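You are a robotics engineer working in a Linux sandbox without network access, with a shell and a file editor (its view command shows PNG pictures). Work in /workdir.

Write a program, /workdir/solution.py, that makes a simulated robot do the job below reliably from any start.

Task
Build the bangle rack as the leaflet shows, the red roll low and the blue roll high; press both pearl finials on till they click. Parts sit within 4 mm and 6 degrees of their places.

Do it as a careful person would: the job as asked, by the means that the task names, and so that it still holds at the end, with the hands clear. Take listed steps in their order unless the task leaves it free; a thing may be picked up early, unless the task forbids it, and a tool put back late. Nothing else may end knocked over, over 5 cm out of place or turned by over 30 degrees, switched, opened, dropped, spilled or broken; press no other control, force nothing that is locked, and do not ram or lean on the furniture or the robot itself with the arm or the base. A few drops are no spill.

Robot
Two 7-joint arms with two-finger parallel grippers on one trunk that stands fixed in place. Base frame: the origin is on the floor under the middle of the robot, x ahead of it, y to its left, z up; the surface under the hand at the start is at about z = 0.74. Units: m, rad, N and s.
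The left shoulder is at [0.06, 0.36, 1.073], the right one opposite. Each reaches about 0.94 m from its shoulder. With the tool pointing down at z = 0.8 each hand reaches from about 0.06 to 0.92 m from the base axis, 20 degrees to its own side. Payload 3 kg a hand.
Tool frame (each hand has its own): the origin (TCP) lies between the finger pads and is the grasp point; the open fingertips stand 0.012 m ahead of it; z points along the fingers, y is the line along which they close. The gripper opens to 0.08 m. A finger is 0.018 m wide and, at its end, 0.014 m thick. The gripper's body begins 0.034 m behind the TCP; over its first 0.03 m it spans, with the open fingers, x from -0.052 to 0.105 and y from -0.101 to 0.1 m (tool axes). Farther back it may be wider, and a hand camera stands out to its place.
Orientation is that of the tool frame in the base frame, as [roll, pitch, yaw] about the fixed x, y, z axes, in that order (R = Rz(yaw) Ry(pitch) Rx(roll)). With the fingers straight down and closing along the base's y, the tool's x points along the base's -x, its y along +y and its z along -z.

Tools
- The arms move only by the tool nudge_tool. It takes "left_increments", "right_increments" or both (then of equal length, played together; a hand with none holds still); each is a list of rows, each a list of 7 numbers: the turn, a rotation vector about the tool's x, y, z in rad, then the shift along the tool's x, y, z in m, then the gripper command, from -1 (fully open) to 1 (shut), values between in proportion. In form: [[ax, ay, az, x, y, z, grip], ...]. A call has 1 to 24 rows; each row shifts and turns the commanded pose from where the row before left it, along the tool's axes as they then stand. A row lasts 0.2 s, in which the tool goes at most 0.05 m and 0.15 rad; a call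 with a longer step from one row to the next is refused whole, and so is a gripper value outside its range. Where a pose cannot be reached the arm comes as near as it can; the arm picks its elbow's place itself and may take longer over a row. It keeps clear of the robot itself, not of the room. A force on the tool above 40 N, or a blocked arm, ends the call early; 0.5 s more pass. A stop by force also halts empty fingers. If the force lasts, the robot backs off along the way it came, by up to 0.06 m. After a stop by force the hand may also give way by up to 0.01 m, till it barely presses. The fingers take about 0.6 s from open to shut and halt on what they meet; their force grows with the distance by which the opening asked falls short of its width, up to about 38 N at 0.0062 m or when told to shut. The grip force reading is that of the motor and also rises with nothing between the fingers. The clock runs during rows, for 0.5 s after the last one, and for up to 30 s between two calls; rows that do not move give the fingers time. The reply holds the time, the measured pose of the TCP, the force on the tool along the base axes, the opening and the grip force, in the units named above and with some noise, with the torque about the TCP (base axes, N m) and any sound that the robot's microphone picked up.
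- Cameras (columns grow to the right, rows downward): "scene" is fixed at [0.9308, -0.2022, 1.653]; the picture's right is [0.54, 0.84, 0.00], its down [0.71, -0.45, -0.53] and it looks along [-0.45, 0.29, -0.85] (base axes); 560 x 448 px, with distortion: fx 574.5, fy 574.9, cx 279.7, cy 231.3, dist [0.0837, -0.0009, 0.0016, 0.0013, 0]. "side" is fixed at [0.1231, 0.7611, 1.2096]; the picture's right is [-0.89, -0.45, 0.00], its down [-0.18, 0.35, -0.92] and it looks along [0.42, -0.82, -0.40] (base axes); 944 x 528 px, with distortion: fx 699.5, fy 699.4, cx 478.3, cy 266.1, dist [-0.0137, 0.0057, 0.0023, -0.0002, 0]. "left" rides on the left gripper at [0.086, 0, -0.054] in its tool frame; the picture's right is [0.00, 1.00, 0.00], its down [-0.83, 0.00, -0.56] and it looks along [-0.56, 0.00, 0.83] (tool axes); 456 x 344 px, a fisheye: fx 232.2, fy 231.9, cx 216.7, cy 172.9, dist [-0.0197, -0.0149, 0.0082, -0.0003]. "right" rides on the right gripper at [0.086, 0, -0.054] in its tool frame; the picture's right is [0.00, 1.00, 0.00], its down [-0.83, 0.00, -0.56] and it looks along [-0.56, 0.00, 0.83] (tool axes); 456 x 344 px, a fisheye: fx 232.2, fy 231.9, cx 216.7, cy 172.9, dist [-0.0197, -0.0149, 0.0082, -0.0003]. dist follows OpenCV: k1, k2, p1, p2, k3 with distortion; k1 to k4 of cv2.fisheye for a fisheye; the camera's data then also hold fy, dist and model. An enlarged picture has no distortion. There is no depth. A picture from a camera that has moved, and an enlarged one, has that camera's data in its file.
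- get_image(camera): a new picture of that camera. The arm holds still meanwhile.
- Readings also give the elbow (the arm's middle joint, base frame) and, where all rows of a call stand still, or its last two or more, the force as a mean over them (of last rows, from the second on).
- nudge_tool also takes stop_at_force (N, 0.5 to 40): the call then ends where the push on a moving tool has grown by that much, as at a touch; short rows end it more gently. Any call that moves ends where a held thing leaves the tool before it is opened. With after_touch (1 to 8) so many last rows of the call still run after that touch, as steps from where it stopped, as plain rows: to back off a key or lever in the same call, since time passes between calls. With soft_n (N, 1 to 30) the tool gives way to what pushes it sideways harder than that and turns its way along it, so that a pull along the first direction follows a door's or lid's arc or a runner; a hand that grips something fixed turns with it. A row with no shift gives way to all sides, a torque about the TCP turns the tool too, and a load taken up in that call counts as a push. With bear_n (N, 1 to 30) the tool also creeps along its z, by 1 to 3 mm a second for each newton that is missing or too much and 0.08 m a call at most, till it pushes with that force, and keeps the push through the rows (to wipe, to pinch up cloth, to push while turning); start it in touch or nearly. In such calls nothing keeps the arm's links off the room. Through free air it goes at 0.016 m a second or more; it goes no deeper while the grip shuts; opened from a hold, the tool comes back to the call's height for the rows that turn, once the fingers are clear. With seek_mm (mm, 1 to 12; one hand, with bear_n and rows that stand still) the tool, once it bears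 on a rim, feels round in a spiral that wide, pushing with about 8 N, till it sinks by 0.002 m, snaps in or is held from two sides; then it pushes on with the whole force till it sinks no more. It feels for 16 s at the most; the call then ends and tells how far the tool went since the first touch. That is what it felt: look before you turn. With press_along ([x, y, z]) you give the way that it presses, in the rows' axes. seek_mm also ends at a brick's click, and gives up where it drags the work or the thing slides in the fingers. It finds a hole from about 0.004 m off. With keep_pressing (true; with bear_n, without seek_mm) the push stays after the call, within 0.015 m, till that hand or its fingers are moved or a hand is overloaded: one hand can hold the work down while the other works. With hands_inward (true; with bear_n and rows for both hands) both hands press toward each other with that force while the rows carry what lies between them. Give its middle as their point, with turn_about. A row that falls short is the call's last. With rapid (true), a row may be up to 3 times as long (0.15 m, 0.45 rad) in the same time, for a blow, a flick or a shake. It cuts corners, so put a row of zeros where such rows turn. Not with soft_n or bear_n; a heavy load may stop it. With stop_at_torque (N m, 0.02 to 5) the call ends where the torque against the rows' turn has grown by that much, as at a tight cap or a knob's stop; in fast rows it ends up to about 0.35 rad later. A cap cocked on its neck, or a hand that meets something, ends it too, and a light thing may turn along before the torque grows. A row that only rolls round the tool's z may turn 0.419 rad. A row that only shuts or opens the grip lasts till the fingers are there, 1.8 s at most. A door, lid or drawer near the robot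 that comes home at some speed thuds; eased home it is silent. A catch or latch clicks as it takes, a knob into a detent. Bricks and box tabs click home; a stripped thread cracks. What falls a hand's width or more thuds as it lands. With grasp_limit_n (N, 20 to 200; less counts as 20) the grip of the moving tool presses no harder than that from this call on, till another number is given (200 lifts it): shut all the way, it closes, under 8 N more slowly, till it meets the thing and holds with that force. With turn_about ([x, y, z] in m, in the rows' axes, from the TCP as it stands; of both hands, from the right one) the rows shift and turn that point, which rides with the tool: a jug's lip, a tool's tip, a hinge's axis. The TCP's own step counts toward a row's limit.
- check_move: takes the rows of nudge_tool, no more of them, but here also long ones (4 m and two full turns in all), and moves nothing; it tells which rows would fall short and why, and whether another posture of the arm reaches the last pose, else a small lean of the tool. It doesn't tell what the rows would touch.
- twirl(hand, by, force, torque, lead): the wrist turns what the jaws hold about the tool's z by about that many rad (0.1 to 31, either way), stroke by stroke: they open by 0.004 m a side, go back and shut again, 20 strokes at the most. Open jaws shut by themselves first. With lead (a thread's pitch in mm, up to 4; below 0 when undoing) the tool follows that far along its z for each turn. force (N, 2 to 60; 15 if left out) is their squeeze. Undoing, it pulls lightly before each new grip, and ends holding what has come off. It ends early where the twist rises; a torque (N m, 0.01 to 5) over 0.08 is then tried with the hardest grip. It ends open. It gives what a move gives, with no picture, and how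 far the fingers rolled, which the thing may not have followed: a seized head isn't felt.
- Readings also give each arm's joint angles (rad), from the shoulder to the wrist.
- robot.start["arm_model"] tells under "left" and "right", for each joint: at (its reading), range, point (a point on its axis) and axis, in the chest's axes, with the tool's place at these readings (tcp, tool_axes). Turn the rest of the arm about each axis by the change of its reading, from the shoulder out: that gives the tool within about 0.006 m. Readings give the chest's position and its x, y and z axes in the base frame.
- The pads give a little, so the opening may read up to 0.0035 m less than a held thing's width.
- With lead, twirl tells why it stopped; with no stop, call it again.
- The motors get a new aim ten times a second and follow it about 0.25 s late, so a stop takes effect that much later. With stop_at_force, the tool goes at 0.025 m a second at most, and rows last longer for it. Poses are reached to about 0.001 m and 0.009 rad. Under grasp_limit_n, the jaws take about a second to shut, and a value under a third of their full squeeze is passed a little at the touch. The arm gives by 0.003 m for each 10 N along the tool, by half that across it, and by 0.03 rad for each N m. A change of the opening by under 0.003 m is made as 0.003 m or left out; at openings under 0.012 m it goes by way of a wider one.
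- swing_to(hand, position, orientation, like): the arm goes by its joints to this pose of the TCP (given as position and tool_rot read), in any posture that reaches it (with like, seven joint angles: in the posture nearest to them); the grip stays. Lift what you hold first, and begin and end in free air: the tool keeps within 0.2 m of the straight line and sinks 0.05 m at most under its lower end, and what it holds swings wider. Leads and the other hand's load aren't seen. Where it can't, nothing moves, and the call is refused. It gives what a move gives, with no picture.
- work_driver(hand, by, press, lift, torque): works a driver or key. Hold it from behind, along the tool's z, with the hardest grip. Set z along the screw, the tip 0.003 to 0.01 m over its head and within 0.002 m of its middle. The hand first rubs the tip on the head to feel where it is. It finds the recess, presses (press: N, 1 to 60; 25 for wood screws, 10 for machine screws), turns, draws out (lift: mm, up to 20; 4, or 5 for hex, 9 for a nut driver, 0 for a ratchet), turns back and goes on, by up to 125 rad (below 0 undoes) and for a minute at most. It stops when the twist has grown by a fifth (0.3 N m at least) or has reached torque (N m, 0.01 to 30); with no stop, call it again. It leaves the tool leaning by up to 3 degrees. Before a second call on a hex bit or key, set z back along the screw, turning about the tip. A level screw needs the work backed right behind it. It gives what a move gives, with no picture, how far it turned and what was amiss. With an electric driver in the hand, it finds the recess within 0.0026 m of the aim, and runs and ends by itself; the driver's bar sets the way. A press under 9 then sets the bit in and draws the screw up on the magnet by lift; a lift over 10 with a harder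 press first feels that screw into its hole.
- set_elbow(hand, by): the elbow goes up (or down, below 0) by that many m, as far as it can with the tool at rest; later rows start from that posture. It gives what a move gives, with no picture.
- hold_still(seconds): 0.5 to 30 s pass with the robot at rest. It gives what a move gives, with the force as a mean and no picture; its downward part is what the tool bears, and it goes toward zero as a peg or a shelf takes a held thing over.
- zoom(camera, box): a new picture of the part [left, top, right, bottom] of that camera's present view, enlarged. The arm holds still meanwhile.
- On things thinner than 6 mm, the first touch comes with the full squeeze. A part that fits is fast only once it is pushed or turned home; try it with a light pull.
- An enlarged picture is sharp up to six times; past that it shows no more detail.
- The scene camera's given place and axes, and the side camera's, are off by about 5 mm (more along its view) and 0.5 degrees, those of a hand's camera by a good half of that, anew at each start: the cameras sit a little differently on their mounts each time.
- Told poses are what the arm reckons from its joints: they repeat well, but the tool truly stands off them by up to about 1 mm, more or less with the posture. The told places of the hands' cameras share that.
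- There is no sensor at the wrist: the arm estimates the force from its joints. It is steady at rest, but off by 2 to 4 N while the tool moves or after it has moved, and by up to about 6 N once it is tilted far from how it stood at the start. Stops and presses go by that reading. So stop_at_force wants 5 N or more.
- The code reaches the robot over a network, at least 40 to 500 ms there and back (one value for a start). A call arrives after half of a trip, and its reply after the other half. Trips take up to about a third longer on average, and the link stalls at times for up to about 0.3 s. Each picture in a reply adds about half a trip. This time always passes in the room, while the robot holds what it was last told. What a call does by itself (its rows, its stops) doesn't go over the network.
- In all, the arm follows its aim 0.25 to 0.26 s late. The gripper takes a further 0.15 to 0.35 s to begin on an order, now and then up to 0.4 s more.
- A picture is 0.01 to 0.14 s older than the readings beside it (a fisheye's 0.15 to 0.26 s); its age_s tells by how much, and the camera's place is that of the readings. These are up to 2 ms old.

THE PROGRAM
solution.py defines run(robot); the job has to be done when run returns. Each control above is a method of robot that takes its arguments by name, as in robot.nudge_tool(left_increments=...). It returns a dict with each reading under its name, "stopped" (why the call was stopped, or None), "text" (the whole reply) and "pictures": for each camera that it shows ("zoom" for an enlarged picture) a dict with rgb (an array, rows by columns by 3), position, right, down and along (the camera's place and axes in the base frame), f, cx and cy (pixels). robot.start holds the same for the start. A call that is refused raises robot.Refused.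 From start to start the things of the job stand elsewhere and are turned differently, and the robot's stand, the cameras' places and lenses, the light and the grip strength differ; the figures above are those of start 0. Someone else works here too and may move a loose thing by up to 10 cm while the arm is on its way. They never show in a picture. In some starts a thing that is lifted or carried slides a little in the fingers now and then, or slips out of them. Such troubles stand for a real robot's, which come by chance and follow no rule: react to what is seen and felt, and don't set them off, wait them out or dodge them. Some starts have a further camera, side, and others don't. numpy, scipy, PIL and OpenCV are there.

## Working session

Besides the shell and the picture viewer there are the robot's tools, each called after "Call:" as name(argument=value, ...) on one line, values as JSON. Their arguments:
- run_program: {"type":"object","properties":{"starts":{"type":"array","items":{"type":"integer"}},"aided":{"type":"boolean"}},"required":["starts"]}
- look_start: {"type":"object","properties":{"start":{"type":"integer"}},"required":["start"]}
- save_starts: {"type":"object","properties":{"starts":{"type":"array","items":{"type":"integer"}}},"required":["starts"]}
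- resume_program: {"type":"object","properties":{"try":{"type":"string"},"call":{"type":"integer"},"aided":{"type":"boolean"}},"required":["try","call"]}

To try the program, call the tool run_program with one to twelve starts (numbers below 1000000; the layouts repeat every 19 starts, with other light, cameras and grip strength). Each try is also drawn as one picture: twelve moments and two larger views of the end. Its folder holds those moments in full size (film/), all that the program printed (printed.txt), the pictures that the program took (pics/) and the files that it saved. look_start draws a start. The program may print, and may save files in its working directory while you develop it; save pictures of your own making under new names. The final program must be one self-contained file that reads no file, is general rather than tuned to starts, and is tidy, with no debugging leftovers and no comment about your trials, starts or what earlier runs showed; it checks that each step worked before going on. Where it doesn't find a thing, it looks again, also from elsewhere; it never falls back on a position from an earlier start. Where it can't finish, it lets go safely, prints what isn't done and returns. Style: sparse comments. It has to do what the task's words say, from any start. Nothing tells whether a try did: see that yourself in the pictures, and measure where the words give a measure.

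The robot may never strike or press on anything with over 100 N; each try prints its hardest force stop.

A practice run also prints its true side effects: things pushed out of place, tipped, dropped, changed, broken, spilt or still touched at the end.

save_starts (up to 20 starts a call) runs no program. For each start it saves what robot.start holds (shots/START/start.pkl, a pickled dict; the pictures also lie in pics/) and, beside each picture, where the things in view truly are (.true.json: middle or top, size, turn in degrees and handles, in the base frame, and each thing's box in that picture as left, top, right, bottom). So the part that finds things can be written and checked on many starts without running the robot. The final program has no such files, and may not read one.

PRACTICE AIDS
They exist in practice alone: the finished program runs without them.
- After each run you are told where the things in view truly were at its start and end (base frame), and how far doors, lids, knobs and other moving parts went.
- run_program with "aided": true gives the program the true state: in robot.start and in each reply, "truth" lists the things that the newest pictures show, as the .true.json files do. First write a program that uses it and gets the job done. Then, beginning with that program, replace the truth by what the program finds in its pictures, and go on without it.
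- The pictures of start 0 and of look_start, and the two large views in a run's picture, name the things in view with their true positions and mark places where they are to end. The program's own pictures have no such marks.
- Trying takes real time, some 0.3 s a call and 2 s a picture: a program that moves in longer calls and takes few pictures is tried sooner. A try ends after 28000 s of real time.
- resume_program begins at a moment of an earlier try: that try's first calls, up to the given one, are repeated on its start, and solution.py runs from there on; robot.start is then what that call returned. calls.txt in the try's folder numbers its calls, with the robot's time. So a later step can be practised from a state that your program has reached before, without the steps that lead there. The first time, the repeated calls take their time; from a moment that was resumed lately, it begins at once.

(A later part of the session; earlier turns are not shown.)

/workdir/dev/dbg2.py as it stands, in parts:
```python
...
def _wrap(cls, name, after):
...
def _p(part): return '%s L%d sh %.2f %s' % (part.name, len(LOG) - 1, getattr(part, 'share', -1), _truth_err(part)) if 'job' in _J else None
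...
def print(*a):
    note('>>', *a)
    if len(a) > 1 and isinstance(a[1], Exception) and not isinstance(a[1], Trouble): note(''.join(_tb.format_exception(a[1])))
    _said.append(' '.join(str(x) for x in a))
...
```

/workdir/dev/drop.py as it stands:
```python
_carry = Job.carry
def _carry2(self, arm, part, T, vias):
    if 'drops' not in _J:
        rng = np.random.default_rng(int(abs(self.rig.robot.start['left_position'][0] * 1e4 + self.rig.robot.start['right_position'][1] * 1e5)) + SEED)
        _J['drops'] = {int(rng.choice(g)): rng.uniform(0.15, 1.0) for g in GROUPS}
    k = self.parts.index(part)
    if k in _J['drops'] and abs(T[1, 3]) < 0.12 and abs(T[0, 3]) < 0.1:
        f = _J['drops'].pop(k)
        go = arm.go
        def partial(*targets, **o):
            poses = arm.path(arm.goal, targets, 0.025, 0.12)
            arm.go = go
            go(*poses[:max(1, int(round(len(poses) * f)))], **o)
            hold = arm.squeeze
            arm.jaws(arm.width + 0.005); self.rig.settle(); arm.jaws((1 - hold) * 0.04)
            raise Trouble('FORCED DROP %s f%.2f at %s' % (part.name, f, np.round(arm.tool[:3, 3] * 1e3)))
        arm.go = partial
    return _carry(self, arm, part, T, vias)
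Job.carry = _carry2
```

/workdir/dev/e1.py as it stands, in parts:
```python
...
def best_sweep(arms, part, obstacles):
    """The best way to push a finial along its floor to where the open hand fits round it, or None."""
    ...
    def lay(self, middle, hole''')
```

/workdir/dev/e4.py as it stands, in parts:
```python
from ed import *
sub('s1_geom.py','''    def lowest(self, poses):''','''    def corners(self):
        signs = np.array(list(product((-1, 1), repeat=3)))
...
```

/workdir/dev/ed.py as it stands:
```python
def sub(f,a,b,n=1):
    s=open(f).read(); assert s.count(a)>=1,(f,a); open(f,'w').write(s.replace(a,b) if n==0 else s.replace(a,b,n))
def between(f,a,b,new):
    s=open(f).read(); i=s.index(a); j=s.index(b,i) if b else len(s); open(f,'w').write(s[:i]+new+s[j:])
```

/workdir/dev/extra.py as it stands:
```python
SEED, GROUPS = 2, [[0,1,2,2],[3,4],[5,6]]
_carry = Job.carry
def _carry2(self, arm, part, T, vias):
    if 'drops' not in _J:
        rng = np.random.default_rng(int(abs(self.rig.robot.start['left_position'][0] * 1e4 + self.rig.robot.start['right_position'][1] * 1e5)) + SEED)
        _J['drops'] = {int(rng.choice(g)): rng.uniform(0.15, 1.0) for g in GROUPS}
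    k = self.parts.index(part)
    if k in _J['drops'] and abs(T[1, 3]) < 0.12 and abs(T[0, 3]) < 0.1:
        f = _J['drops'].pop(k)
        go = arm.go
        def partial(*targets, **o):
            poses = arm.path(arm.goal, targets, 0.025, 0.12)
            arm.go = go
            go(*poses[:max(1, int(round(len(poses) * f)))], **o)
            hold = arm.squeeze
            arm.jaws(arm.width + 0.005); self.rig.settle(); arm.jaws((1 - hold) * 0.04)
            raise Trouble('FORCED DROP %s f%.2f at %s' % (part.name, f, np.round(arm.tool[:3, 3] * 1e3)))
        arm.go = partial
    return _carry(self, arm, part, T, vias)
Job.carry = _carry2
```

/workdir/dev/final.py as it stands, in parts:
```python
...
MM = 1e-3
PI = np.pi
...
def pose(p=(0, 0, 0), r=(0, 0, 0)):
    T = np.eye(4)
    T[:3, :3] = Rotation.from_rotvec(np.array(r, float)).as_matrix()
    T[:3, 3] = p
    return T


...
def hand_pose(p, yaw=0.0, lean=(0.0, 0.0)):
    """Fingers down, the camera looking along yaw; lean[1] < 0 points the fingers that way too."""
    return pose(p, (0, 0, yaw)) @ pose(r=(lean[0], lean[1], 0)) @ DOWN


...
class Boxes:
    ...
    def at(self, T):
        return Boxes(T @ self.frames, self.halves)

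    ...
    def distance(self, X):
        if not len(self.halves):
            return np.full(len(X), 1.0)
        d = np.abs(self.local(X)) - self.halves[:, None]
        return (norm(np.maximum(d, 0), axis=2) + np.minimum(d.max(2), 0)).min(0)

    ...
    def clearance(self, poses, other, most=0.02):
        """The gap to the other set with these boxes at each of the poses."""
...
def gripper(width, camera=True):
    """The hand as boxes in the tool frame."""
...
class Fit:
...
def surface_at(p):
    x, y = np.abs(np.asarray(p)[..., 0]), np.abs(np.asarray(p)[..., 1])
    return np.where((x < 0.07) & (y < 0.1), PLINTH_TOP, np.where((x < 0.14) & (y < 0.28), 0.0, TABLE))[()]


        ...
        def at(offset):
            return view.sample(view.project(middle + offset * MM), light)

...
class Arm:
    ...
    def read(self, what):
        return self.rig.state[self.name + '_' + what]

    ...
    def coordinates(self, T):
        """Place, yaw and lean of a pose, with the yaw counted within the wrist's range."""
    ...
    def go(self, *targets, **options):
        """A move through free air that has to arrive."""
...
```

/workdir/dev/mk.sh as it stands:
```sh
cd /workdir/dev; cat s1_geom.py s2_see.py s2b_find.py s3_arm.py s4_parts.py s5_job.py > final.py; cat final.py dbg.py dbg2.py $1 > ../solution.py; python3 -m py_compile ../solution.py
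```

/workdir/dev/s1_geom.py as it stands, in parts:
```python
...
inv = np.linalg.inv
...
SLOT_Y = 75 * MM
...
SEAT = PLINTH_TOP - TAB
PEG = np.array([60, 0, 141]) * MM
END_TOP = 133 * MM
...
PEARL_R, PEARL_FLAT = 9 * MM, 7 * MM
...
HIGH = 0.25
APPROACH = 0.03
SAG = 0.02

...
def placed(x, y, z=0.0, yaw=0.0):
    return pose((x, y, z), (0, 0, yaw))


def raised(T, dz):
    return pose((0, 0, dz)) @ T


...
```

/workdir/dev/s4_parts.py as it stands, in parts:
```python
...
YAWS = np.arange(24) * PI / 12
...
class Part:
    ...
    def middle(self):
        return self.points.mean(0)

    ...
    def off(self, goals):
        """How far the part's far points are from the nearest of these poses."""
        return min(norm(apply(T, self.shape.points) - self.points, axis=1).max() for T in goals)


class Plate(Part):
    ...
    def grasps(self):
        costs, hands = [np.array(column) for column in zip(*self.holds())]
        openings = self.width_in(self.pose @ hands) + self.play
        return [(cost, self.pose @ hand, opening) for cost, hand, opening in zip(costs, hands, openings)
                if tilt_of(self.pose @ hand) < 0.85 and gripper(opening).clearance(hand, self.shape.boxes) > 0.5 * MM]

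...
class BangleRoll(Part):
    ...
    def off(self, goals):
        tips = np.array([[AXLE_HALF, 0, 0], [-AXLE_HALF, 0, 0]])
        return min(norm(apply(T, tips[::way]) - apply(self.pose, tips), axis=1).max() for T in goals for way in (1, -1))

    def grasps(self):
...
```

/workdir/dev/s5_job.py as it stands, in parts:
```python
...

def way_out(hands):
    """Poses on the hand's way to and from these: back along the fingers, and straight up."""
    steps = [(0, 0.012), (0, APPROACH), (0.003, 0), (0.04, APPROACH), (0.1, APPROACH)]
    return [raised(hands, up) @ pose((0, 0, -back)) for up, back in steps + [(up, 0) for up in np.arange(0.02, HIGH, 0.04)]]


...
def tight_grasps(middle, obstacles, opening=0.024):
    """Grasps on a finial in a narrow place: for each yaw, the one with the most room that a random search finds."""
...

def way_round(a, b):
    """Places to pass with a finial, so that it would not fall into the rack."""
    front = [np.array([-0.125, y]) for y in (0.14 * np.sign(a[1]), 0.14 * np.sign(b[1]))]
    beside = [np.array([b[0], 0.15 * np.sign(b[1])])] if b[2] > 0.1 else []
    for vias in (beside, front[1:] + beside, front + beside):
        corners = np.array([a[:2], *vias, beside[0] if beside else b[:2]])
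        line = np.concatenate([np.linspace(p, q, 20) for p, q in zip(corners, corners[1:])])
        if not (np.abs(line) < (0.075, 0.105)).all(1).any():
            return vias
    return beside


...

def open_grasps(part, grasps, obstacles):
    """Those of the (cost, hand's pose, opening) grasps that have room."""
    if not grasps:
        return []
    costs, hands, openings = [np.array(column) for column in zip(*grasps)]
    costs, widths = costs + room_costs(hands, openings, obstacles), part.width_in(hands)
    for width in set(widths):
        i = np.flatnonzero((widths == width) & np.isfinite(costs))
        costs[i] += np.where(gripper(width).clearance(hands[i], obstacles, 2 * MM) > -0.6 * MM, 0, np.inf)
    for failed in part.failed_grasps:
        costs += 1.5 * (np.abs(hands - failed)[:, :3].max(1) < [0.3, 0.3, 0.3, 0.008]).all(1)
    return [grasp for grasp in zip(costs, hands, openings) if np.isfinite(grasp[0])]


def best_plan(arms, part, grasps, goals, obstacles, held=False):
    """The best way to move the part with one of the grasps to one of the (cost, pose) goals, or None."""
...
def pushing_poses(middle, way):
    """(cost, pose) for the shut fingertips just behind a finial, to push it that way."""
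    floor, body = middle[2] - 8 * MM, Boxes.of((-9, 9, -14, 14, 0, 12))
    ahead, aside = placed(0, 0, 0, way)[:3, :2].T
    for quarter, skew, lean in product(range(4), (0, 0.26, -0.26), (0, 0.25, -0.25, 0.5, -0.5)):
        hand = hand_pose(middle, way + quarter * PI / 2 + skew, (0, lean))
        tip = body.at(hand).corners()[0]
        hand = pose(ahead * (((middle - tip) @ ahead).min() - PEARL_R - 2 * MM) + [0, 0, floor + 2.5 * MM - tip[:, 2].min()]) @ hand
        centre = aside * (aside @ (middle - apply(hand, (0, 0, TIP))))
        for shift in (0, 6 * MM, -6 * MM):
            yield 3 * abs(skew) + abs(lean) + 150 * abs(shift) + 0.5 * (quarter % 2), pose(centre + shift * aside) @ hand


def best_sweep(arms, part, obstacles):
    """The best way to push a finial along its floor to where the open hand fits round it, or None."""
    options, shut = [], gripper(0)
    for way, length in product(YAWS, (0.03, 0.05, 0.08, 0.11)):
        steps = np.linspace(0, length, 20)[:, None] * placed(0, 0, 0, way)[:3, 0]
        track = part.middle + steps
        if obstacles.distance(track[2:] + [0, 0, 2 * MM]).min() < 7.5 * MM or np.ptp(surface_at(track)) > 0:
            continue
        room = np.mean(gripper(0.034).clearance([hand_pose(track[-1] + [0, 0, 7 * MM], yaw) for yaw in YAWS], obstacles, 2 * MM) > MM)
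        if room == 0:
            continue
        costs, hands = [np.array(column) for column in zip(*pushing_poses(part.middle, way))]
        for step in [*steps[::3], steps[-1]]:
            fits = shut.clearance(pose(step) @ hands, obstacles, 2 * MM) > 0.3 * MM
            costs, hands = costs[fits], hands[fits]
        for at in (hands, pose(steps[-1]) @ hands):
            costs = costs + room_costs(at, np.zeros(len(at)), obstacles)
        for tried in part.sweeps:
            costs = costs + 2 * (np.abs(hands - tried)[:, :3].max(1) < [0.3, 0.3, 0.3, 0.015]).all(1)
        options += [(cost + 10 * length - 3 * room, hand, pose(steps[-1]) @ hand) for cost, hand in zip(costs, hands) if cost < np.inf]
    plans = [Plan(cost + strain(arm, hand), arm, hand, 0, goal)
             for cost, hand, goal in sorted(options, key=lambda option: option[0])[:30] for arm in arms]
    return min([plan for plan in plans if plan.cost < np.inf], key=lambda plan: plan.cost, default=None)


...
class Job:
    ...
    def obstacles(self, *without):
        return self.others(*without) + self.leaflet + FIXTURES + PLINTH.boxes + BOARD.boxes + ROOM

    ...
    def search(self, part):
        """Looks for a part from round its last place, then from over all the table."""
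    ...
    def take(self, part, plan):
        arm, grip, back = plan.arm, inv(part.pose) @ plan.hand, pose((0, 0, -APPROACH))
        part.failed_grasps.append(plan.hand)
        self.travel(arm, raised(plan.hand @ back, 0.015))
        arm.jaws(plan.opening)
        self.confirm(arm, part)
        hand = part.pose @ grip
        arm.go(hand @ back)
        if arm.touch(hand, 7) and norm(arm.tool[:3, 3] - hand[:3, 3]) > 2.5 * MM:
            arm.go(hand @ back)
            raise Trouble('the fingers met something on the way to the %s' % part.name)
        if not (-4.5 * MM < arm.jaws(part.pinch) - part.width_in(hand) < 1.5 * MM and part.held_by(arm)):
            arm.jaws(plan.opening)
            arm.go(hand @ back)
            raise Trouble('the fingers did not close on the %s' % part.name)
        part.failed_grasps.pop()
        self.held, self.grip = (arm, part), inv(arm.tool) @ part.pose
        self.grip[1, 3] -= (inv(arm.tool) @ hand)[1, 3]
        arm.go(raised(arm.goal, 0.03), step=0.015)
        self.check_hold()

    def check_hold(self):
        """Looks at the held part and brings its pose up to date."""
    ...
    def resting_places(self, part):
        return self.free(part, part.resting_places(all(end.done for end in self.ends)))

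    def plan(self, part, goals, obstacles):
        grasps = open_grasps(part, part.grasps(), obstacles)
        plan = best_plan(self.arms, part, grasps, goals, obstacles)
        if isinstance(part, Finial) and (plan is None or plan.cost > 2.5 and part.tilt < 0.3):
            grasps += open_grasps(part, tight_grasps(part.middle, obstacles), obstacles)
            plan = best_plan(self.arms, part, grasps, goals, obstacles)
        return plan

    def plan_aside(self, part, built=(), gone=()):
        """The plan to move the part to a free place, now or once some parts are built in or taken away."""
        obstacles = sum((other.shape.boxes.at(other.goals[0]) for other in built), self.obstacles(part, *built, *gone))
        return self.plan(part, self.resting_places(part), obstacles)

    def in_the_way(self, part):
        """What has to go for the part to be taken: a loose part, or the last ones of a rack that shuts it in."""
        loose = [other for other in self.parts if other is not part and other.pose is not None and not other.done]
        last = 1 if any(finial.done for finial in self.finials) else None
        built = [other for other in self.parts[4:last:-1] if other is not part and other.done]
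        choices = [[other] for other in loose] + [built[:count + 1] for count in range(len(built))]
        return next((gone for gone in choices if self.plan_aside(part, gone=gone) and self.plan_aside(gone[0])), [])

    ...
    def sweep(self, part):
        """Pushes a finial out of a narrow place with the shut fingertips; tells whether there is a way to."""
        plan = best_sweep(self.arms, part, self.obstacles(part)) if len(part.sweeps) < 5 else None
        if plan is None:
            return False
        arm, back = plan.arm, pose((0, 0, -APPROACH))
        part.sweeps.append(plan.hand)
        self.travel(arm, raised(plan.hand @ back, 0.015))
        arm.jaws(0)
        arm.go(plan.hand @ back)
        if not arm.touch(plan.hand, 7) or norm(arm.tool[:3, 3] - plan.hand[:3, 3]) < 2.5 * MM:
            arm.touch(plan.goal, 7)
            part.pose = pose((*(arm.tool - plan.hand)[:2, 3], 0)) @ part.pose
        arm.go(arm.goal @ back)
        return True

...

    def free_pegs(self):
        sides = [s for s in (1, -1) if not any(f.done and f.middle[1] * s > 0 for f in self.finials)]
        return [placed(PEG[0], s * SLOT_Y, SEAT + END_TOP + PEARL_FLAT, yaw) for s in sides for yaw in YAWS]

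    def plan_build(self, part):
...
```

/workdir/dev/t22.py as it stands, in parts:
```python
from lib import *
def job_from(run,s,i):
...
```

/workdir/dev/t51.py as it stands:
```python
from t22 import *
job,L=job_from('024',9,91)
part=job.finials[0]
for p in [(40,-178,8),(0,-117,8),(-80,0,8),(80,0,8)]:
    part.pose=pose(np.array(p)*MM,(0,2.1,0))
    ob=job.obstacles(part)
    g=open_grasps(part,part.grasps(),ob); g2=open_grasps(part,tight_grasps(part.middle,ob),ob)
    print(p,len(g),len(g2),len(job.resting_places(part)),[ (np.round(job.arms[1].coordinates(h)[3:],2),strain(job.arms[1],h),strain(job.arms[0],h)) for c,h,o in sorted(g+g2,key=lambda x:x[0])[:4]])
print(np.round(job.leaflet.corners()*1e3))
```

```bash
cd /workdir/dev; sed -n '/^def best_plan/,/^def pushing/p' s5_job.py; cat >> t51.py <<'EOF'
part.pose=pose(np.array((40,-178,8))*MM,(0,2.1,0)); ob=job.obstacles(part)
g=open_grasps(part,part.grasps(),ob)
R=job.resting_places(part)
print(best_plan(job.arms,part,g,R,ob))
print(set((tuple(np.round(T[:3,3]*1e3)),round(np.degrees(np.arccos(T[2,2].clip(-1,1))))) for c,T in R))
EOF
python3 t51.py | tail -2
```

```text
def best_plan(arms, part, grasps, goals, obstacles, held=False):
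    """The best way to move the part with one of the grasps to one of the (cost, pose) goals, or None."""
    if not (grasps and goals):
        return None
    costs, hands, openings = [np.array(column) for column in zip(*grasps)]
    extras, goals = [np.array(column) for column in zip(*goals)]
    moves = goals @ inv(part.pose)
    puts = moves[None] @ hands[:, None]
    turns = np.arccos(np.clip((np.trace(moves, axis1=1, axis2=2) - 2) / 2, -1, 1))
    totals = costs[:, None] + extras + 0.5 * tilt_of(puts) + 0.15 * turns + norm(goals[:, :3, 3] - part.middle, axis=1)
    releases = part.width_in(hands) + part.play
    i, j = np.nonzero((tilt_of(puts) < part.most_tilt) & (gripper(releases.min()).lowest(puts) > TABLE - 0.6 * MM))
    order = np.argsort(totals[i, j])[:6000]
    best, bound, strains = None, np.inf, {}

    def known_strain(arm, T):
        key = arm.name, tuple(np.round(T[:3] * [8, 8, 8, 100]).ravel())
        if key not in strains:
            strains[key] = strain(arm, T)
        return strains[key]

    for first in range(0, len(order), 150):
        a, b = i[order[first:first + 150]], j[order[first:first + 150]]
        if totals[a[0], b[0]] >= bound:
            break
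        for total, g, k in zip(totals[a, b] + room_costs(puts[a, b], releases[a], obstacles), a, b):
            for arm in arms:
                cost = total
                for hand in [puts[g, k]] if held else [hands[g], puts[g, k]]:
                    cost += known_strain(arm, hand) if cost < bound else 0
                if cost < bound:
                    best, bound = Plan(cost, arm, hands[g], openings[g], goals[k]), cost - 0.05
    return best


def pushing_poses(middle, way):
None
{((np.float64(-30.0), np.float64(350.0), np.float64(-4.0)), 11), ((np.float64(50.0), np.float64(390.0), np.float64(-3.0)), 78), ((np.float64(50.0), np.float64(-390.0), np.float64(-3.0)), 120), ((np.float64(-30.0), np.float64(-350.0), np.float64(-5.0)), 0), ((np.float64(-60.0), np.float64(190.0), np.float64(7.0)), 0), ((np.float64(-95.0), np.float64(225.0), np.float64(9.0)), 21), ((np.float64(50.0), np.float64(-390.0), np.float64(-4.0)), 11), ((np.float64(20.0), np.float64(235.0), np.float64(8.0)), 11), ((np.float64(-30.0), np.float64(350.0), np.float64(-3.0)), 120), ((np.float64(50.0), np.float64(390.0), np.float64(-4.0)), 11), ((np.float64(20.0), np.float64(235.0), np.float64(9.0)), 21), ((np.float64(50.0), np.float64(390.0), np.float64(-3.0)), 120), ((np.float64(-30.0), np.float64(-350.0), np.float64(-3.0)), 78), ((np.float64(-60.0), np.float64(-190.0), np.float64(8.0)), 11), ((np.float64(50.0), np.float64(390.0), np.float64(-5.0)), 0), ((np.float64(-60.0), np.float64(-190.0), np.float64(7.0)), 0), ((np.float64(50.0), np.float64(-390.0), np.float64(-3.0)), 21), ((np.float64(-95.0), np.float64(-225.0), np.float64(7.0)), 0), ((np.float64(-30.0), np.float64(350.0), np.float64(-3.0)), 78), ((np.float64(-30.0), np.float64(350.0), np.float64(-5.0)), 0), ((np.float64(-95.0), np.float64(225.0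), np.float64(7.0)), 0), ((np.float64(20.0), np.float64(-235.0), np.float64(9.0)), 21), ((np.float64(-30.0), np.float64(-350.0), np.float64(-3.0)), 120), ((np.float64(20.0), np.float64(235.0), np.float64(7.0)), 0), ((np.float64(-60.0), np.float64(190.0), np.float64(9.0)), 21), ((np.float64(-60.0), np.float64(190.0), np.float64(8.0)), 11), ((np.float64(20.0), np.float64(-235.0), np.float64(8.0)), 11), ((np.float64(-30.0), np.float64(350.0), np.float64(-3.0)), 21), ((np.float64(50.0), np.float64(-390.0), np.float64(-5.0)), 0), ((np.float64(50.0), np.float64(390.0), np.float64(-3.0)), 21), ((np.float64(20.0), np.float64(-235.0), np.float64(7.0)), 0), ((np.float64(50.0), np.float64(-390.0), np.float64(-3.0)), 78), ((np.float64(-95.0), np.float64(-225.0), np.float64(9.0)), 21), ((np.float64(-95.0), np.float64(-225.0), np.float64(8.0)), 11), ((np.float64(-30.0), np.float64(-350.0), np.float64(-3.0)), 21), ((np.float64(-95.0), np.float64(225.0), np.float64(8.0)), 11), ((np.float64(-30.0), np.float64(-350.0), np.float64(-4.0)), 11), ((np.float64(-60.0), np.float64(-190.0), np.float64(9.0)), 21)}
```

```bash
cd /workdir/dev; cat > t50.py <<'EOF'
from t22 import *
import sys
from multiprocessing import Pool
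job,L=job_from('024',9,91)
part=job.finials[0]; job.finials[1].pose=pose((-0.095,0.15,0.007))
for p in job.parts[:5]: p.pose=min(p.goals,key=lambda T:p.off([T]))
def f(xy):
    x,y=xy
    z=surface_at((x,y))+8*MM
    part.pose=None
    ob=job.obstacles(part)
    if ob.distance(np.array([[x,y,z+1*MM]]))[0]<8.5*MM: return ' '
    rng=np.random.default_rng(int(1e6+x*1e3*400+y*1e3)); a=rng.uniform(0,6.3)
    part.lay(np.array([x,y,z]),(np.cos(a)*.87,np.sin(a)*.87,.5))
    grasps=open_grasps(part,part.grasps(),ob) or open_grasps(part,tight_grasps(part.middle,ob),ob)
    if grasps: return '.'
    return 's' if best_sweep(job.arms,part,ob) else '#'
if __name__=='__main__':
    xs=np.arange(130,-131,-10)*MM; ys=np.arange(0,-201,-8)*MM
    with Pool(2) as P:
        for x in xs: print('%5d'%round(x*1e3),' '.join(P.map(f,[(x,y) for y in ys])),flush=True)
    print('     ',' '.join('%d'%(abs(y*1e3)//100) for y in ys)); print('     ',' '.join('%d'%(abs(y*1e3)//10%10) for y in ys))
EOF
time OMP_NUM_THREADS=1 python3 t50.py
```

```text
  130 . . . . # # # # # # . . . . . . . . . . . . . . . .
  120 . . . # # # # # # # . . . . . . . . . . . . . . . .
  110 . . # # # # # # # # # # . . . . . . . . . . . . . .
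  100 # # # # # # # # # # # # . . . . . . . . . . . . . .
   90 # # # # # # # # # # # . . . . . . . . . . . . . . .
   80 # # # # # # # # # #       . . . . . . . . . . . . .
   70                             # .             . . . .
   60 # # # # # # # #       # #     #             . . . .
   50 # # # # # # # #       # #     #             . . . .
   40 # # # # # # # #       # #   # #             . . . .
   30 # # # # # # # #       # #   # #             . . . .
   20 # # # # # # # #       # #   # #             . . . .
   10 # # # # # # # #       # #   # #             . . . .
    0 # # # # # # # #       # #   # # # # # # s . . . . .
  -10 # # # # # # # #       # #   # # # . # . . . . . . .
  -20 # # # # # # # #       # #   # . . . . . . . . . . .
  -30 # # # # # # # #       # #   # . . . . . . . . . . .
  -40 # # # # # # # #       # .   # . . . . . . . . . . .
  -50 # # # # # # # #       # .     . . . . . . . . . . .
  -60 # # # # # # # #       . .     . . . . . . . . . . .
  -70                             . . . . . . . . . . . .
  -80 # # # # # # # # # #       . . . . . . . . . . . . .
  -90 . . . . . . . . . . . . . . . . . .     . . . . . .
 -100 . . #           # . . . . . . . . .     . . . . . .
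 -110 . s s           . . . . . . . . . . . . . . . . . .
 -120 . . .           . . . . . . . . . . . . . . . . . .
 -130 . . . . . . . . . . . . . . . . . . . . . . . . . .
      0 0 0 0 0 0 0 0 0 0 0 0 0 1 1 1 1 1 1 1 1 1 1 1 1 2
      0 0 1 2 3 4 4 5 6 7 8 8 9 0 1 2 2 3 4 5 6 6 7 8 9 0
real	4m48.166s
user	6m58.559s
sys	2m0.162s
```

```bash
cd /workdir/runs; ls | cut -d_ -f1 | uniq -c | tr '\n' ' '; echo; python3 - <<'EOF'
import glob,re
for f in sorted(glob.glob('0*/notes.txt')):
    L=open(f).read().split('\n')
    for i,l in enumerate(L):
        if l.startswith('>>') and 'finial' in l and ('slipped' in l or 'FORCED' in l):
            prev=[x for x in L[max(0,i-8):i] if 'held thing' in x or 'left the' in x or 'check_hold' in x or 'bring' in x or 'take' in x]
            nxt=next((x for x in L[i:] if 'study_finial True' in x),'')
            m=re.search(r'est (\[.*?\])',nxt)
            print(f[:12],l[3:70],'| after',(prev[-1][:60] if prev else ''),'| ->',m and m.group(1))
        elif l.startswith('>>') and 'was stopped' in l and any('take finial' in x for x in L[max(0,i-6):i]):
            nxt=next((x for x in L[i:] if 'study_finial True' in x),'')
            m=re.search(r'est (\[.*?\])',nxt)
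            print(f[:12],l[3:90],'| ->',m and m.group(1))
EOF
```

```text
      1 002       1 003       1 004       1 005       4 006       1 007       1 008       3 009      12 010       3 011       8 012       1 013       3 014       4 015      12 016      12 017       1 018       1 019       1 020      12 021      12 022      12 023      12 024 
017_start1/n trouble: the left hand was stopped: stopped in row 6 (left hand): the held thing left t | -> [-159.4  130.8   -2. ]
017_start16/ trouble: the left hand was stopped: stopped in row 2 (left hand): the held thing left t | -> [-60.3 188.3   8.4]
017_start17/ trouble: the left hand was stopped: stopped in row 12 (left hand): the held thing left  | -> [ 53.4 205.2   9.4]
017_start9/n trouble: the right hand was stopped: stopped in row 4 (right hand): the held thing left | -> None
021_start0/n trouble: FORCED DROP finial f0.57 at [  -9. -145.  124.] | after #476 t757 check_hold finial L103 sh 1.00 est [-134.7  -46.8  | -> [  -9.4 -145.8    8.3]
021_start11/ trouble: FORCED DROP finial f0.74 at [  60. -149.  192.] | after #581 t841 check_hold finial L120 sh 1.00 est [ -57.4 -173.2  | -> None
024_start0/n trouble: the left hand was stopped: stopped in row 9 (left hand): the held thing left t | -> [-108.4 -160.1    9.2]
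024_start0/n trouble: FORCED DROP finial f0.21 at [-139.   67.   81.] | after #544 t850 check_hold finial L110 sh 1.00 est [-149.5   -5.1  | -> [-158.8   65.7   -2.1]
024_start11/ trouble: FORCED DROP finial f0.88 at [  60. -101.  191.] | after #456 t674 check_hold finial L94 sh 1.00 est [ -56.9 -173.4   | -> [  66.7 -109.9    8.9]
024_start13/ trouble: FORCED DROP finial f0.16 at [120.  27. 116.] | after #452 t679 check_hold finial L92 sh 0.95 est [118.7  27.1  37 | -> [118.1  28.    8.1]
024_start14/ trouble: FORCED DROP finial f0.41 at [ -29. -135.  123.] | after #377 t610 check_hold finial L80 sh 1.00 est [-115.5 -119.6   | -> [ -28.5 -135.6    8.7]
024_start15/ trouble: FORCED DROP finial f0.16 at [-17. 325.  61.] | after #501 t911 check_hold finial L100 sh 0.96 est [-27.3 345.8  2 | -> [-17.3 324.1  -4.5]
024_start17/ trouble: FORCED DROP finial f0.44 at [ 56. 267. 121.] | after #578 t908 check_hold finial L118 sh 1.00 est [ 51.6 409.4  2 | -> [ 16.2 309.3  -2.3]
024_start18/ trouble: FORCED DROP finial f0.44 at [ 55. 243. 121.] | after #518 t750 check_hold finial L105 sh 0.96 est [ 48.7 385.   2 | -> [ 56.  243.    7.2]
024_start2/n trouble: FORCED DROP finial f0.35 at [ 13. 311. 121.] | after #571 t930 check_hold finial L115 sh 1.00 est [-12.9 403.3  2 | -> [ 13.2 310.7  -3.8]
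024_start6/n trouble: FORCED DROP finial f0.67 at [  60. -151.  132.] | after #540 t890 check_hold finial L109 sh 1.00 est [ -64.3 -297.2  | -> [  59.9 -148.4   24.9]
024_start7/n trouble: FORCED DROP finial f0.81 at [ 61. 150. 123.] | after #447 t736 check_hold finial L90 sh 1.00 est [ 123.9 -175.2   | -> [ 59.8 149.5  25.5]
```

```bash
cd /workdir/dev; cat > t52.py <<'EOF'
from t22 import *
import sys
from multiprocessing import Pool
job,L=job_from('024',9,91)
part=job.finials[0]; job.finials[1].pose=pose((-0.095,0.15,0.007))
for p in job.parts[:5]: p.pose=min(p.goals,key=lambda T:p.off([T]))
def search(middle,obstacles,opening=0.024):
    random, span = np.random.default_rng(1), np.array([PI / 12, 0.6, 1.0, 6 * MM, 3 * MM])
    out=[]
    body=gripper(opening)
    near=obstacles
    for yaw in YAWS[::2]:
        best = np.zeros(5)
        for spread in (1, 0.6, 0.35, 0.2, 0.1):
            tries = np.clip(best + spread * span * random.uniform(-1, 1, (50, 5)), -span, span)
            tries[0] = best
            hands = np.array([hand_pose(middle, yaw + t[0], t[1:3]) @ pose((t[3], 0, t[4] - 7.5 * MM)) for t in tries])
            ways = [hands @ pose((0, 0, -b)) for b in (0,0.012,0.035,0.06)]
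            gaps = body.clearance(ways, near, 3 * MM).min(0)
            k = np.argmax(gaps)
            best = tries[k]
        out.append((gaps[k],hands[k],best))
    return max(out,key=lambda o:o[0])
def f(xy):
    x,y=xy
    z=surface_at((x,y))+8*MM
    part.pose=None
    ob=job.obstacles(part)
    if ob.distance(np.array([[x,y,z+1*MM]]))[0]<8.5*MM: return ' '
    g,h,b=search(np.array([x,y,z]),ob)
    return '.' if g>0.5*MM else ('o' if g>-0.6*MM else '#')
if __name__=='__main__':
    xs=np.array([120,100,90,80,70,60,40,20,0,-20,-40,-60,-80])*MM; ys=np.array([0,30,60,88,96,110,117,124,135,150])*-MM
    with Pool(2) as P:
        for x in xs: print('%5d'%round(x*1e3),'   '.join(P.map(f,[(x,y) for y in ys])),flush=True)
    print('    ',' '.join('%3d'%(abs(y*1e3)) for y in ys))
EOF
time OMP_NUM_THREADS=1 python3 t52.py
```

```text
  120 .   .   o   .   .   .   .   .   .   .
  100 .   #   #   .   .   .   .   .   .   .
   90 #   #   #   .   .   .   .   .   .   .
   80 #   #   #           o   .   .   o   .
   70                     #   #   .        
   60 #   #   #   o   .       #   .        
   40 #   #   #   #   o   #   #   .        
   20 #   #   #   #   #   #   o   o        
    0 #   #   #   #   #   #   .   .   #   #
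  -20 #   #   #   #   .   #   .   .   .   .
  -40 #   #   #   #   .   #   .   .   .   .
  -60 .   .   #   .   .       .   .   .   .
  -80 o   o   o           .   .   .   .   .
       0  30  60  88  96 110 117 124 135 150
real	0m48.459s
user	1m4.930s
sys	0m20.296s
```

```bash
cd /workdir/dev; cat > t53.py <<'EOF'
from t52 import *
part.pose=None
ob=job.obstacles(part)
def grid(p,opening=0.024,yaws=(-PI/2,PI/2)):
    body=gripper(opening)
    O=list(product(yaws,np.arange(-0.6,0.61,0.03),np.arange(-7,7.1,1)*MM,(5*MM,7*MM,9*MM)))
    hands=np.array([hand_pose(p,y,(0,l))@pose((x,0,-d)) for y,l,x,d in O])
    g=body.clearance([hands @ pose((0, 0, -b)) for b in (0,0.012,0.035,0.06)],ob,4*MM).min(0)
    k=g.argmax(); return np.round(g[k]*1e3,1),np.round(np.array(O[k])*[1,1,1e3,1e3],2)
for p in [(40,-117,8),(40,-110,8),(40,-124,8),(20,-110,8),(68,-111,8),(60,-117,8),(60,-124,8),(40,-88,30),(40,-96,30),(0,-110,8),(-20,-110,8),(0,-150,8)]:
    print(p,grid(np.array(p)*MM))
EOF
time python3 t53.py
```

```text
(40, -117, 8) (np.float64(1.7), array([ 1.57, -0.3 ,  2.  ,  9.  ]))
(40, -110, 8) (np.float64(-0.3), array([ 1.57, -0.3 ,  7.  ,  9.  ]))
(40, -124, 8) (np.float64(2.1), array([ 1.57, -0.3 , -5.  ,  9.  ]))
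(20, -110, 8) (np.float64(-0.9), array([ 1.57, -0.42,  6.  ,  9.  ]))
(68, -111, 8) (np.float64(0.4), array([ 1.57, -0.3 ,  7.  ,  9.  ]))
(60, -117, 8) (np.float64(2.6), array([ 1.57, -0.39, -2.  ,  9.  ]))
(60, -124, 8) (np.float64(3.4), array([ 1.57, -0.36, -7.  ,  9.  ]))
(40, -88, 30) (np.float64(-4.7), array([ 1.57, -0.6 ,  7.  ,  9.  ]))
(40, -96, 30) (np.float64(1.5), array([ 1.57, -0.57,  7.  ,  9.  ]))
(0, -110, 8) (np.float64(-0.9), array([ 1.57, -0.42,  6.  ,  9.  ]))
(-20, -110, 8) (np.float64(-1.3), array([ 1.57, -0.39,  7.  ,  9.  ]))
(0, -150, 8) (np.float64(-4.5), array([1.57, 0.  , 0.  , 7.  ]))
real	0m14.562s
user	0m11.909s
sys	0m2.832s
```

```bash
cd /workdir/dev; cat > e2.py <<'EOF'
from ed import *
f='s5_job.py'
between(f,'def way_out(hands):','def way_round','''def way_out(hands, slant):
    """Poses on the hand's way to and from these: back along the fingers and, from slant on, straight up."""
    steps = [(0, back) for back in np.arange(0.012, slant + APPROACH, 0.018)]
    steps += [(up, slant + APPROACH) for up in (0, 0.04, 0.1)] + [(up, slant) for up in (0.003, *np.arange(0.02, HIGH, 0.04))]
    return [raised(hands, up) @ pose((0, 0, -back)) for up, back in steps]


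def room_costs(hands, openings, obstacles, slant=0.0):
    """A cost for how tight it is for the open hand to get to each pose and away; inf where it can't."""
    costs, openings = np.full(len(hands), np.inf), np.broadcast_to(openings, len(hands))
    for opening in set(openings):
        body, i = gripper(opening), np.flatnonzero(openings == opening)
        i = i[body.clearance(hands[i], obstacles, 2 * MM) > -0.6 * MM]
        gap = body.clearance(way_out(hands[i], slant), obstacles, 5 * MM).min(0)
        costs[i] = np.where(gap > 0.3 * MM, 3 * np.clip(1 - gap / (4 * MM), 0, 1) ** 1.5, np.inf)
    return costs


def tight_grasps(middle, obstacles, opening=0.024):
    """Grasps on a finial in a narrow place: for each yaw the roomiest of a grid, bettered by a random search."""
    random, span = np.random.default_rng(1), np.array([PI / 24, 0.35, 0.8, 6.5 * MM, 2 * MM])
    grid = span * list(product([0], [0], np.linspace(-1, 1, 25), np.linspace(-1, 1, 5), [-0.7]))
    grasps = []
    for yaw in YAWS:
        tries = grid
        for spread in (0.6, 0.25, 0.1, 0):
            hands = np.array([hand_pose(middle, yaw + t[0], t[1:3]) @ pose((t[3], 0, t[4] - 7.5 * MM)) for t in tries])
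            ways = [hands @ pose((0, 0, -back)) for back in (0, 0.02, SLANT)]
            gaps = gripper(opening).clearance(ways, obstacles, 3 * MM).min(0)
            costs = 0.5 + np.abs(tries) @ [0, 3, 1, 150, 0] - 100 * tries[:, 4]
            k = np.argmin(costs - 1500 * gaps)
            steps = spread * span * random.uniform(-1, 1, (50, 5)) * (random.random((50, 5)) < 0.6)
            tries = np.vstack([tries[k], np.clip(tries[k] + steps, -span, span)])
        grasps.append((costs[k], hands[k], opening))
    return grasps


''')
sub(f,'''def open_grasps(part, grasps, obstacles):''','''def open_grasps(part, grasps, obstacles, slant=0.0):''')
sub(f,'''costs + room_costs(hands, openings, obstacles), part''','''costs + room_costs(hands, openings, obstacles, slant), part''')
sub(f,'''tight_grasps(part.middle, obstacles), obstacles)''','''tight_grasps(part.middle, obstacles), obstacles, SLANT)''')
sub(f,'''room_costs(at, np.zeros(len(at)), obstacles)''','''room_costs(at, 0.0, obstacles, SLANT)''')
sub(f,'''        arm, grip, back = plan.arm, inv(part.pose) @ plan.hand, pose((0, 0, -APPROACH))
''','''        straight, slanted = [room_costs(plan.hand[None], plan.opening, self.obstacles(part), s)[0] for s in (0, SLANT)]
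        slant = SLANT if isinstance(part, Finial) and slanted < straight else 0
        arm, grip, back = plan.arm, inv(part.pose) @ plan.hand, pose((0, 0, -APPROACH - slant))
''')
sub(f,'''        arm.go(raised(arm.goal, 0.03), step=0.015)
        self.check_hold()
''','''        arm.go(arm.goal @ pose((0, 0, -slant)) if slant else raised(arm.goal, 0.03), step=0.015)
        self.check_hold()
''')
sub(f,'''        arm, back = plan.arm, pose((0, 0, -APPROACH))
        part.sweeps''','''        arm, back = plan.arm, pose((0, 0, -APPROACH - SLANT))
        part.sweeps''')
between(f,'''        last = 1 if any''','''        return next((gone''','''        upper = [other for other in self.parts[4:1:-1] if other is not part and other.done]
        ends = [end for end in self.ends if end is not part and end.done and end.side in self.bare_sides()]
        choices = [[other] for other in loose] + [upper[:count + 1] for count in range(len(upper))]
        choices += [upper + [end] for end in ends] + [upper + ends] * (len(ends) > 1)
''')
sub(f,'''    def free_pegs(self):
        sides = [s for s in (1, -1) if not any(f.done and f.middle[1] * s > 0 for f in self.finials)]
        return [placed(PEG[0], s * SLOT_Y, SEAT + END_TOP + PEARL_FLAT, yaw) for s in sides for yaw in YAWS]
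''','''    def bare_sides(self):
        return [s for s in (1, -1) if not any(f.done and f.middle[1] * s > 0 for f in self.finials)]

    def free_pegs(self):
        return [placed(PEG[0], s * SLOT_Y, SEAT + END_TOP + PEARL_FLAT, yaw) for s in self.bare_sides() for yaw in YAWS]
''')
sub('s1_geom.py','APPROACH = 0.03\n','APPROACH, SLANT = 0.03, 0.06\n')
EOF
python3 e2.py; cat > t54.py <<'EOF'
from t22 import *
import sys
from multiprocessing import Pool
job,L=job_from('024',9,91)
part=job.finials[0]; job.finials[1].pose=pose((-0.095,0.15,0.007))
for p in job.parts[:5]: p.pose=min(p.goals,key=lambda T:p.off([T]))
def f(xy):
    x,y=xy
    z=surface_at((x,y))+8*MM
    part.pose=None
    ob=job.obstacles(part)
    if ob.distance(np.array([[x,y,z+1*MM]]))[0]<8.5*MM: return ' '
    rng=np.random.default_rng(int(1e6+x*1e3*400+y*1e3)); a=rng.uniform(0,6.3)
    part.lay(np.array([x,y,z]),(np.cos(a)*.87,np.sin(a)*.87,.5))
    if job.plan_aside(part): return '.'
    return 's' if best_sweep(job.arms,part,ob) else '#'
if __name__=='__main__':
    xs=np.array([120,100,90,80,70,60,40,20,0,-20,-40,-60,-80])*MM; ys=np.array([0,30,60,88,96,110,117,124,135,150])*-MM
    with Pool(2) as P:
        for x in xs: print('%5d'%round(x*1e3),'   '.join(P.map(f,[(x,y) for y in ys])),flush=True)
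    print('    ',' '.join('%3d'%(abs(y*1e3)) for y in ys))
EOF
time OMP_NUM_THREADS=1 python3 t54.py
```

```text
  120 .   .   .   .   .   .   .   .   .   .
  100 .   .   #   .   .   .   .   .   .   .
   90 .   .   #   .   .   .   .   .   .   .
   80 #   #   #           .   .   .   .   .
   70                     .   .   .        
   60 #   #   #   #   .       .   .        
   40 #   #   #   #   #   .   .   .        
   20 #   #   #   #   #   .   .   .        
    0 #   #   #   #   #   #   .   .   #   #
  -20 #   #   #   #   #   #   .   .   .   .
  -40 #   #   #   #   .   #   .   .   .   .
  -60 #   #   #   .   .       .   .   .   .
  -80 #   #   #           .   .   .   .   .
       0  30  60  88  96 110 117 124 135 150
real	1m6.369s
user	1m59.317s
sys	0m2.222s
```

```bash
cd /workdir/dev; cat > t55.py <<'EOF'
from t54 import *
part.lay(np.array([0,-0.15,0.008]),(0,.87,.5)); ob=job.obstacles(part)
c,h=[np.array(x) for x in zip(*pushing_poses(part.middle,-PI/2))]
g=gripper(0).clearance(h,ob,2*MM)
for k in np.argsort(-g)[:6]:
    print(np.round(job.arms[1].coordinates(h[k])*[1e3,1e3,1e3,1,1,1],2),g[k]*1e3, np.round(gripper(0).at(h[k]).gaps(ob,5*MM)*1e3,1),room_costs(h[k][None],0.0,ob,SLANT))
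EOF
python3 t55.py
```

```text
[  -6.   -130.28   16.35    1.57    0.     -0.25] -0.843964200840635 [ 2.5  5.   5.   2.   2.7  5.   5.  -0.8  5.   5.   5. ] [inf]
[  -4.52 -127.77   17.35    1.83    0.     -0.5 ] -3.635479397650554 [ 2.5  5.   5.  -1.2  0.7  5.   5.   5.   5.  -3.6  5. ] [inf]
[   1.48 -127.77   17.35    1.83    0.     -0.5 ] -3.635479397650554 [ 2.5  5.   5.  -2.5  0.7  5.   5.   5.   5.  -3.6  5. ] [inf]
[  -6.   -131.1    17.35    1.57    0.     -0.5 ] -3.6354793976505553 [ 2.5  5.   5.   2.   0.7  5.   5.   5.   5.  -3.6  5. ] [inf]
[   7.48 -127.77   17.35    1.83    0.     -0.5 ] -3.8837127776817635 [-0.2  2.4  5.  -3.9  0.7  5.   5.   5.   5.  -3.6  5. ] [inf]
[   6.76 -126.97   16.35    1.83    0.     -0.25] -3.90199229165915 [ 0.7  3.4  5.  -2.5  2.7  5.   5.  -3.9 -1.4  5.   5. ] [inf]
```

```bash
cd /workdir/dev; python3 - <<'EOF'
from ed import *
sub('s5_job.py','(0, 0.25, -0.25, 0.5, -0.5)):\n        hand = hand_pose(middle, way','(0, 0.2, -0.2, 0.33, -0.33, 0.44, -0.44, 0.6, -0.6)):\n        hand = hand_pose(middle, way')
sub('drop.py','rng.uniform(0.15, 1.0)',"rng.uniform(*globals().get('FRANGE', (0.15, 1.0)))")
open('dbg2.py','a').write('''_wrap(Job, 'sweep', lambda s, r, part: '%s %s' % (r, _p(part)))
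''')
EOF
time OMP_NUM_THREADS=1 python3 t54.py; (echo "SEED, GROUPS, FRANGE = 3, [[5],[6]], (0.45, 0.97)"; cat drop.py) > extra.py; sh mk.sh extra.py
```

```text
  120 .   .   .   .   .   .   .   .   .   .
  100 .   .   #   .   .   .   .   .   .   .
   90 .   .   #   .   .   .   .   .   .   .
   80 #   #   #           .   .   .   .   .
   70                     .   .   .        
   60 #   #   #   #   .       .   .        
   40 #   #   #   #   #   .   .   .        
   20 #   #   #   #   #   .   .   .        
    0 #   #   #   #   #   #   .   .   #   s
  -20 #   #   #   #   #   #   .   .   .   .
  -40 #   #   #   #   .   #   .   .   .   .
  -60 #   #   #   .   .       .   .   .   .
  -80 #   #   #           .   .   .   .   .
       0  30  60  88  96 110 117 124 135 150
real	1m4.137s
user	1m55.213s
sys	0m2.205s
```

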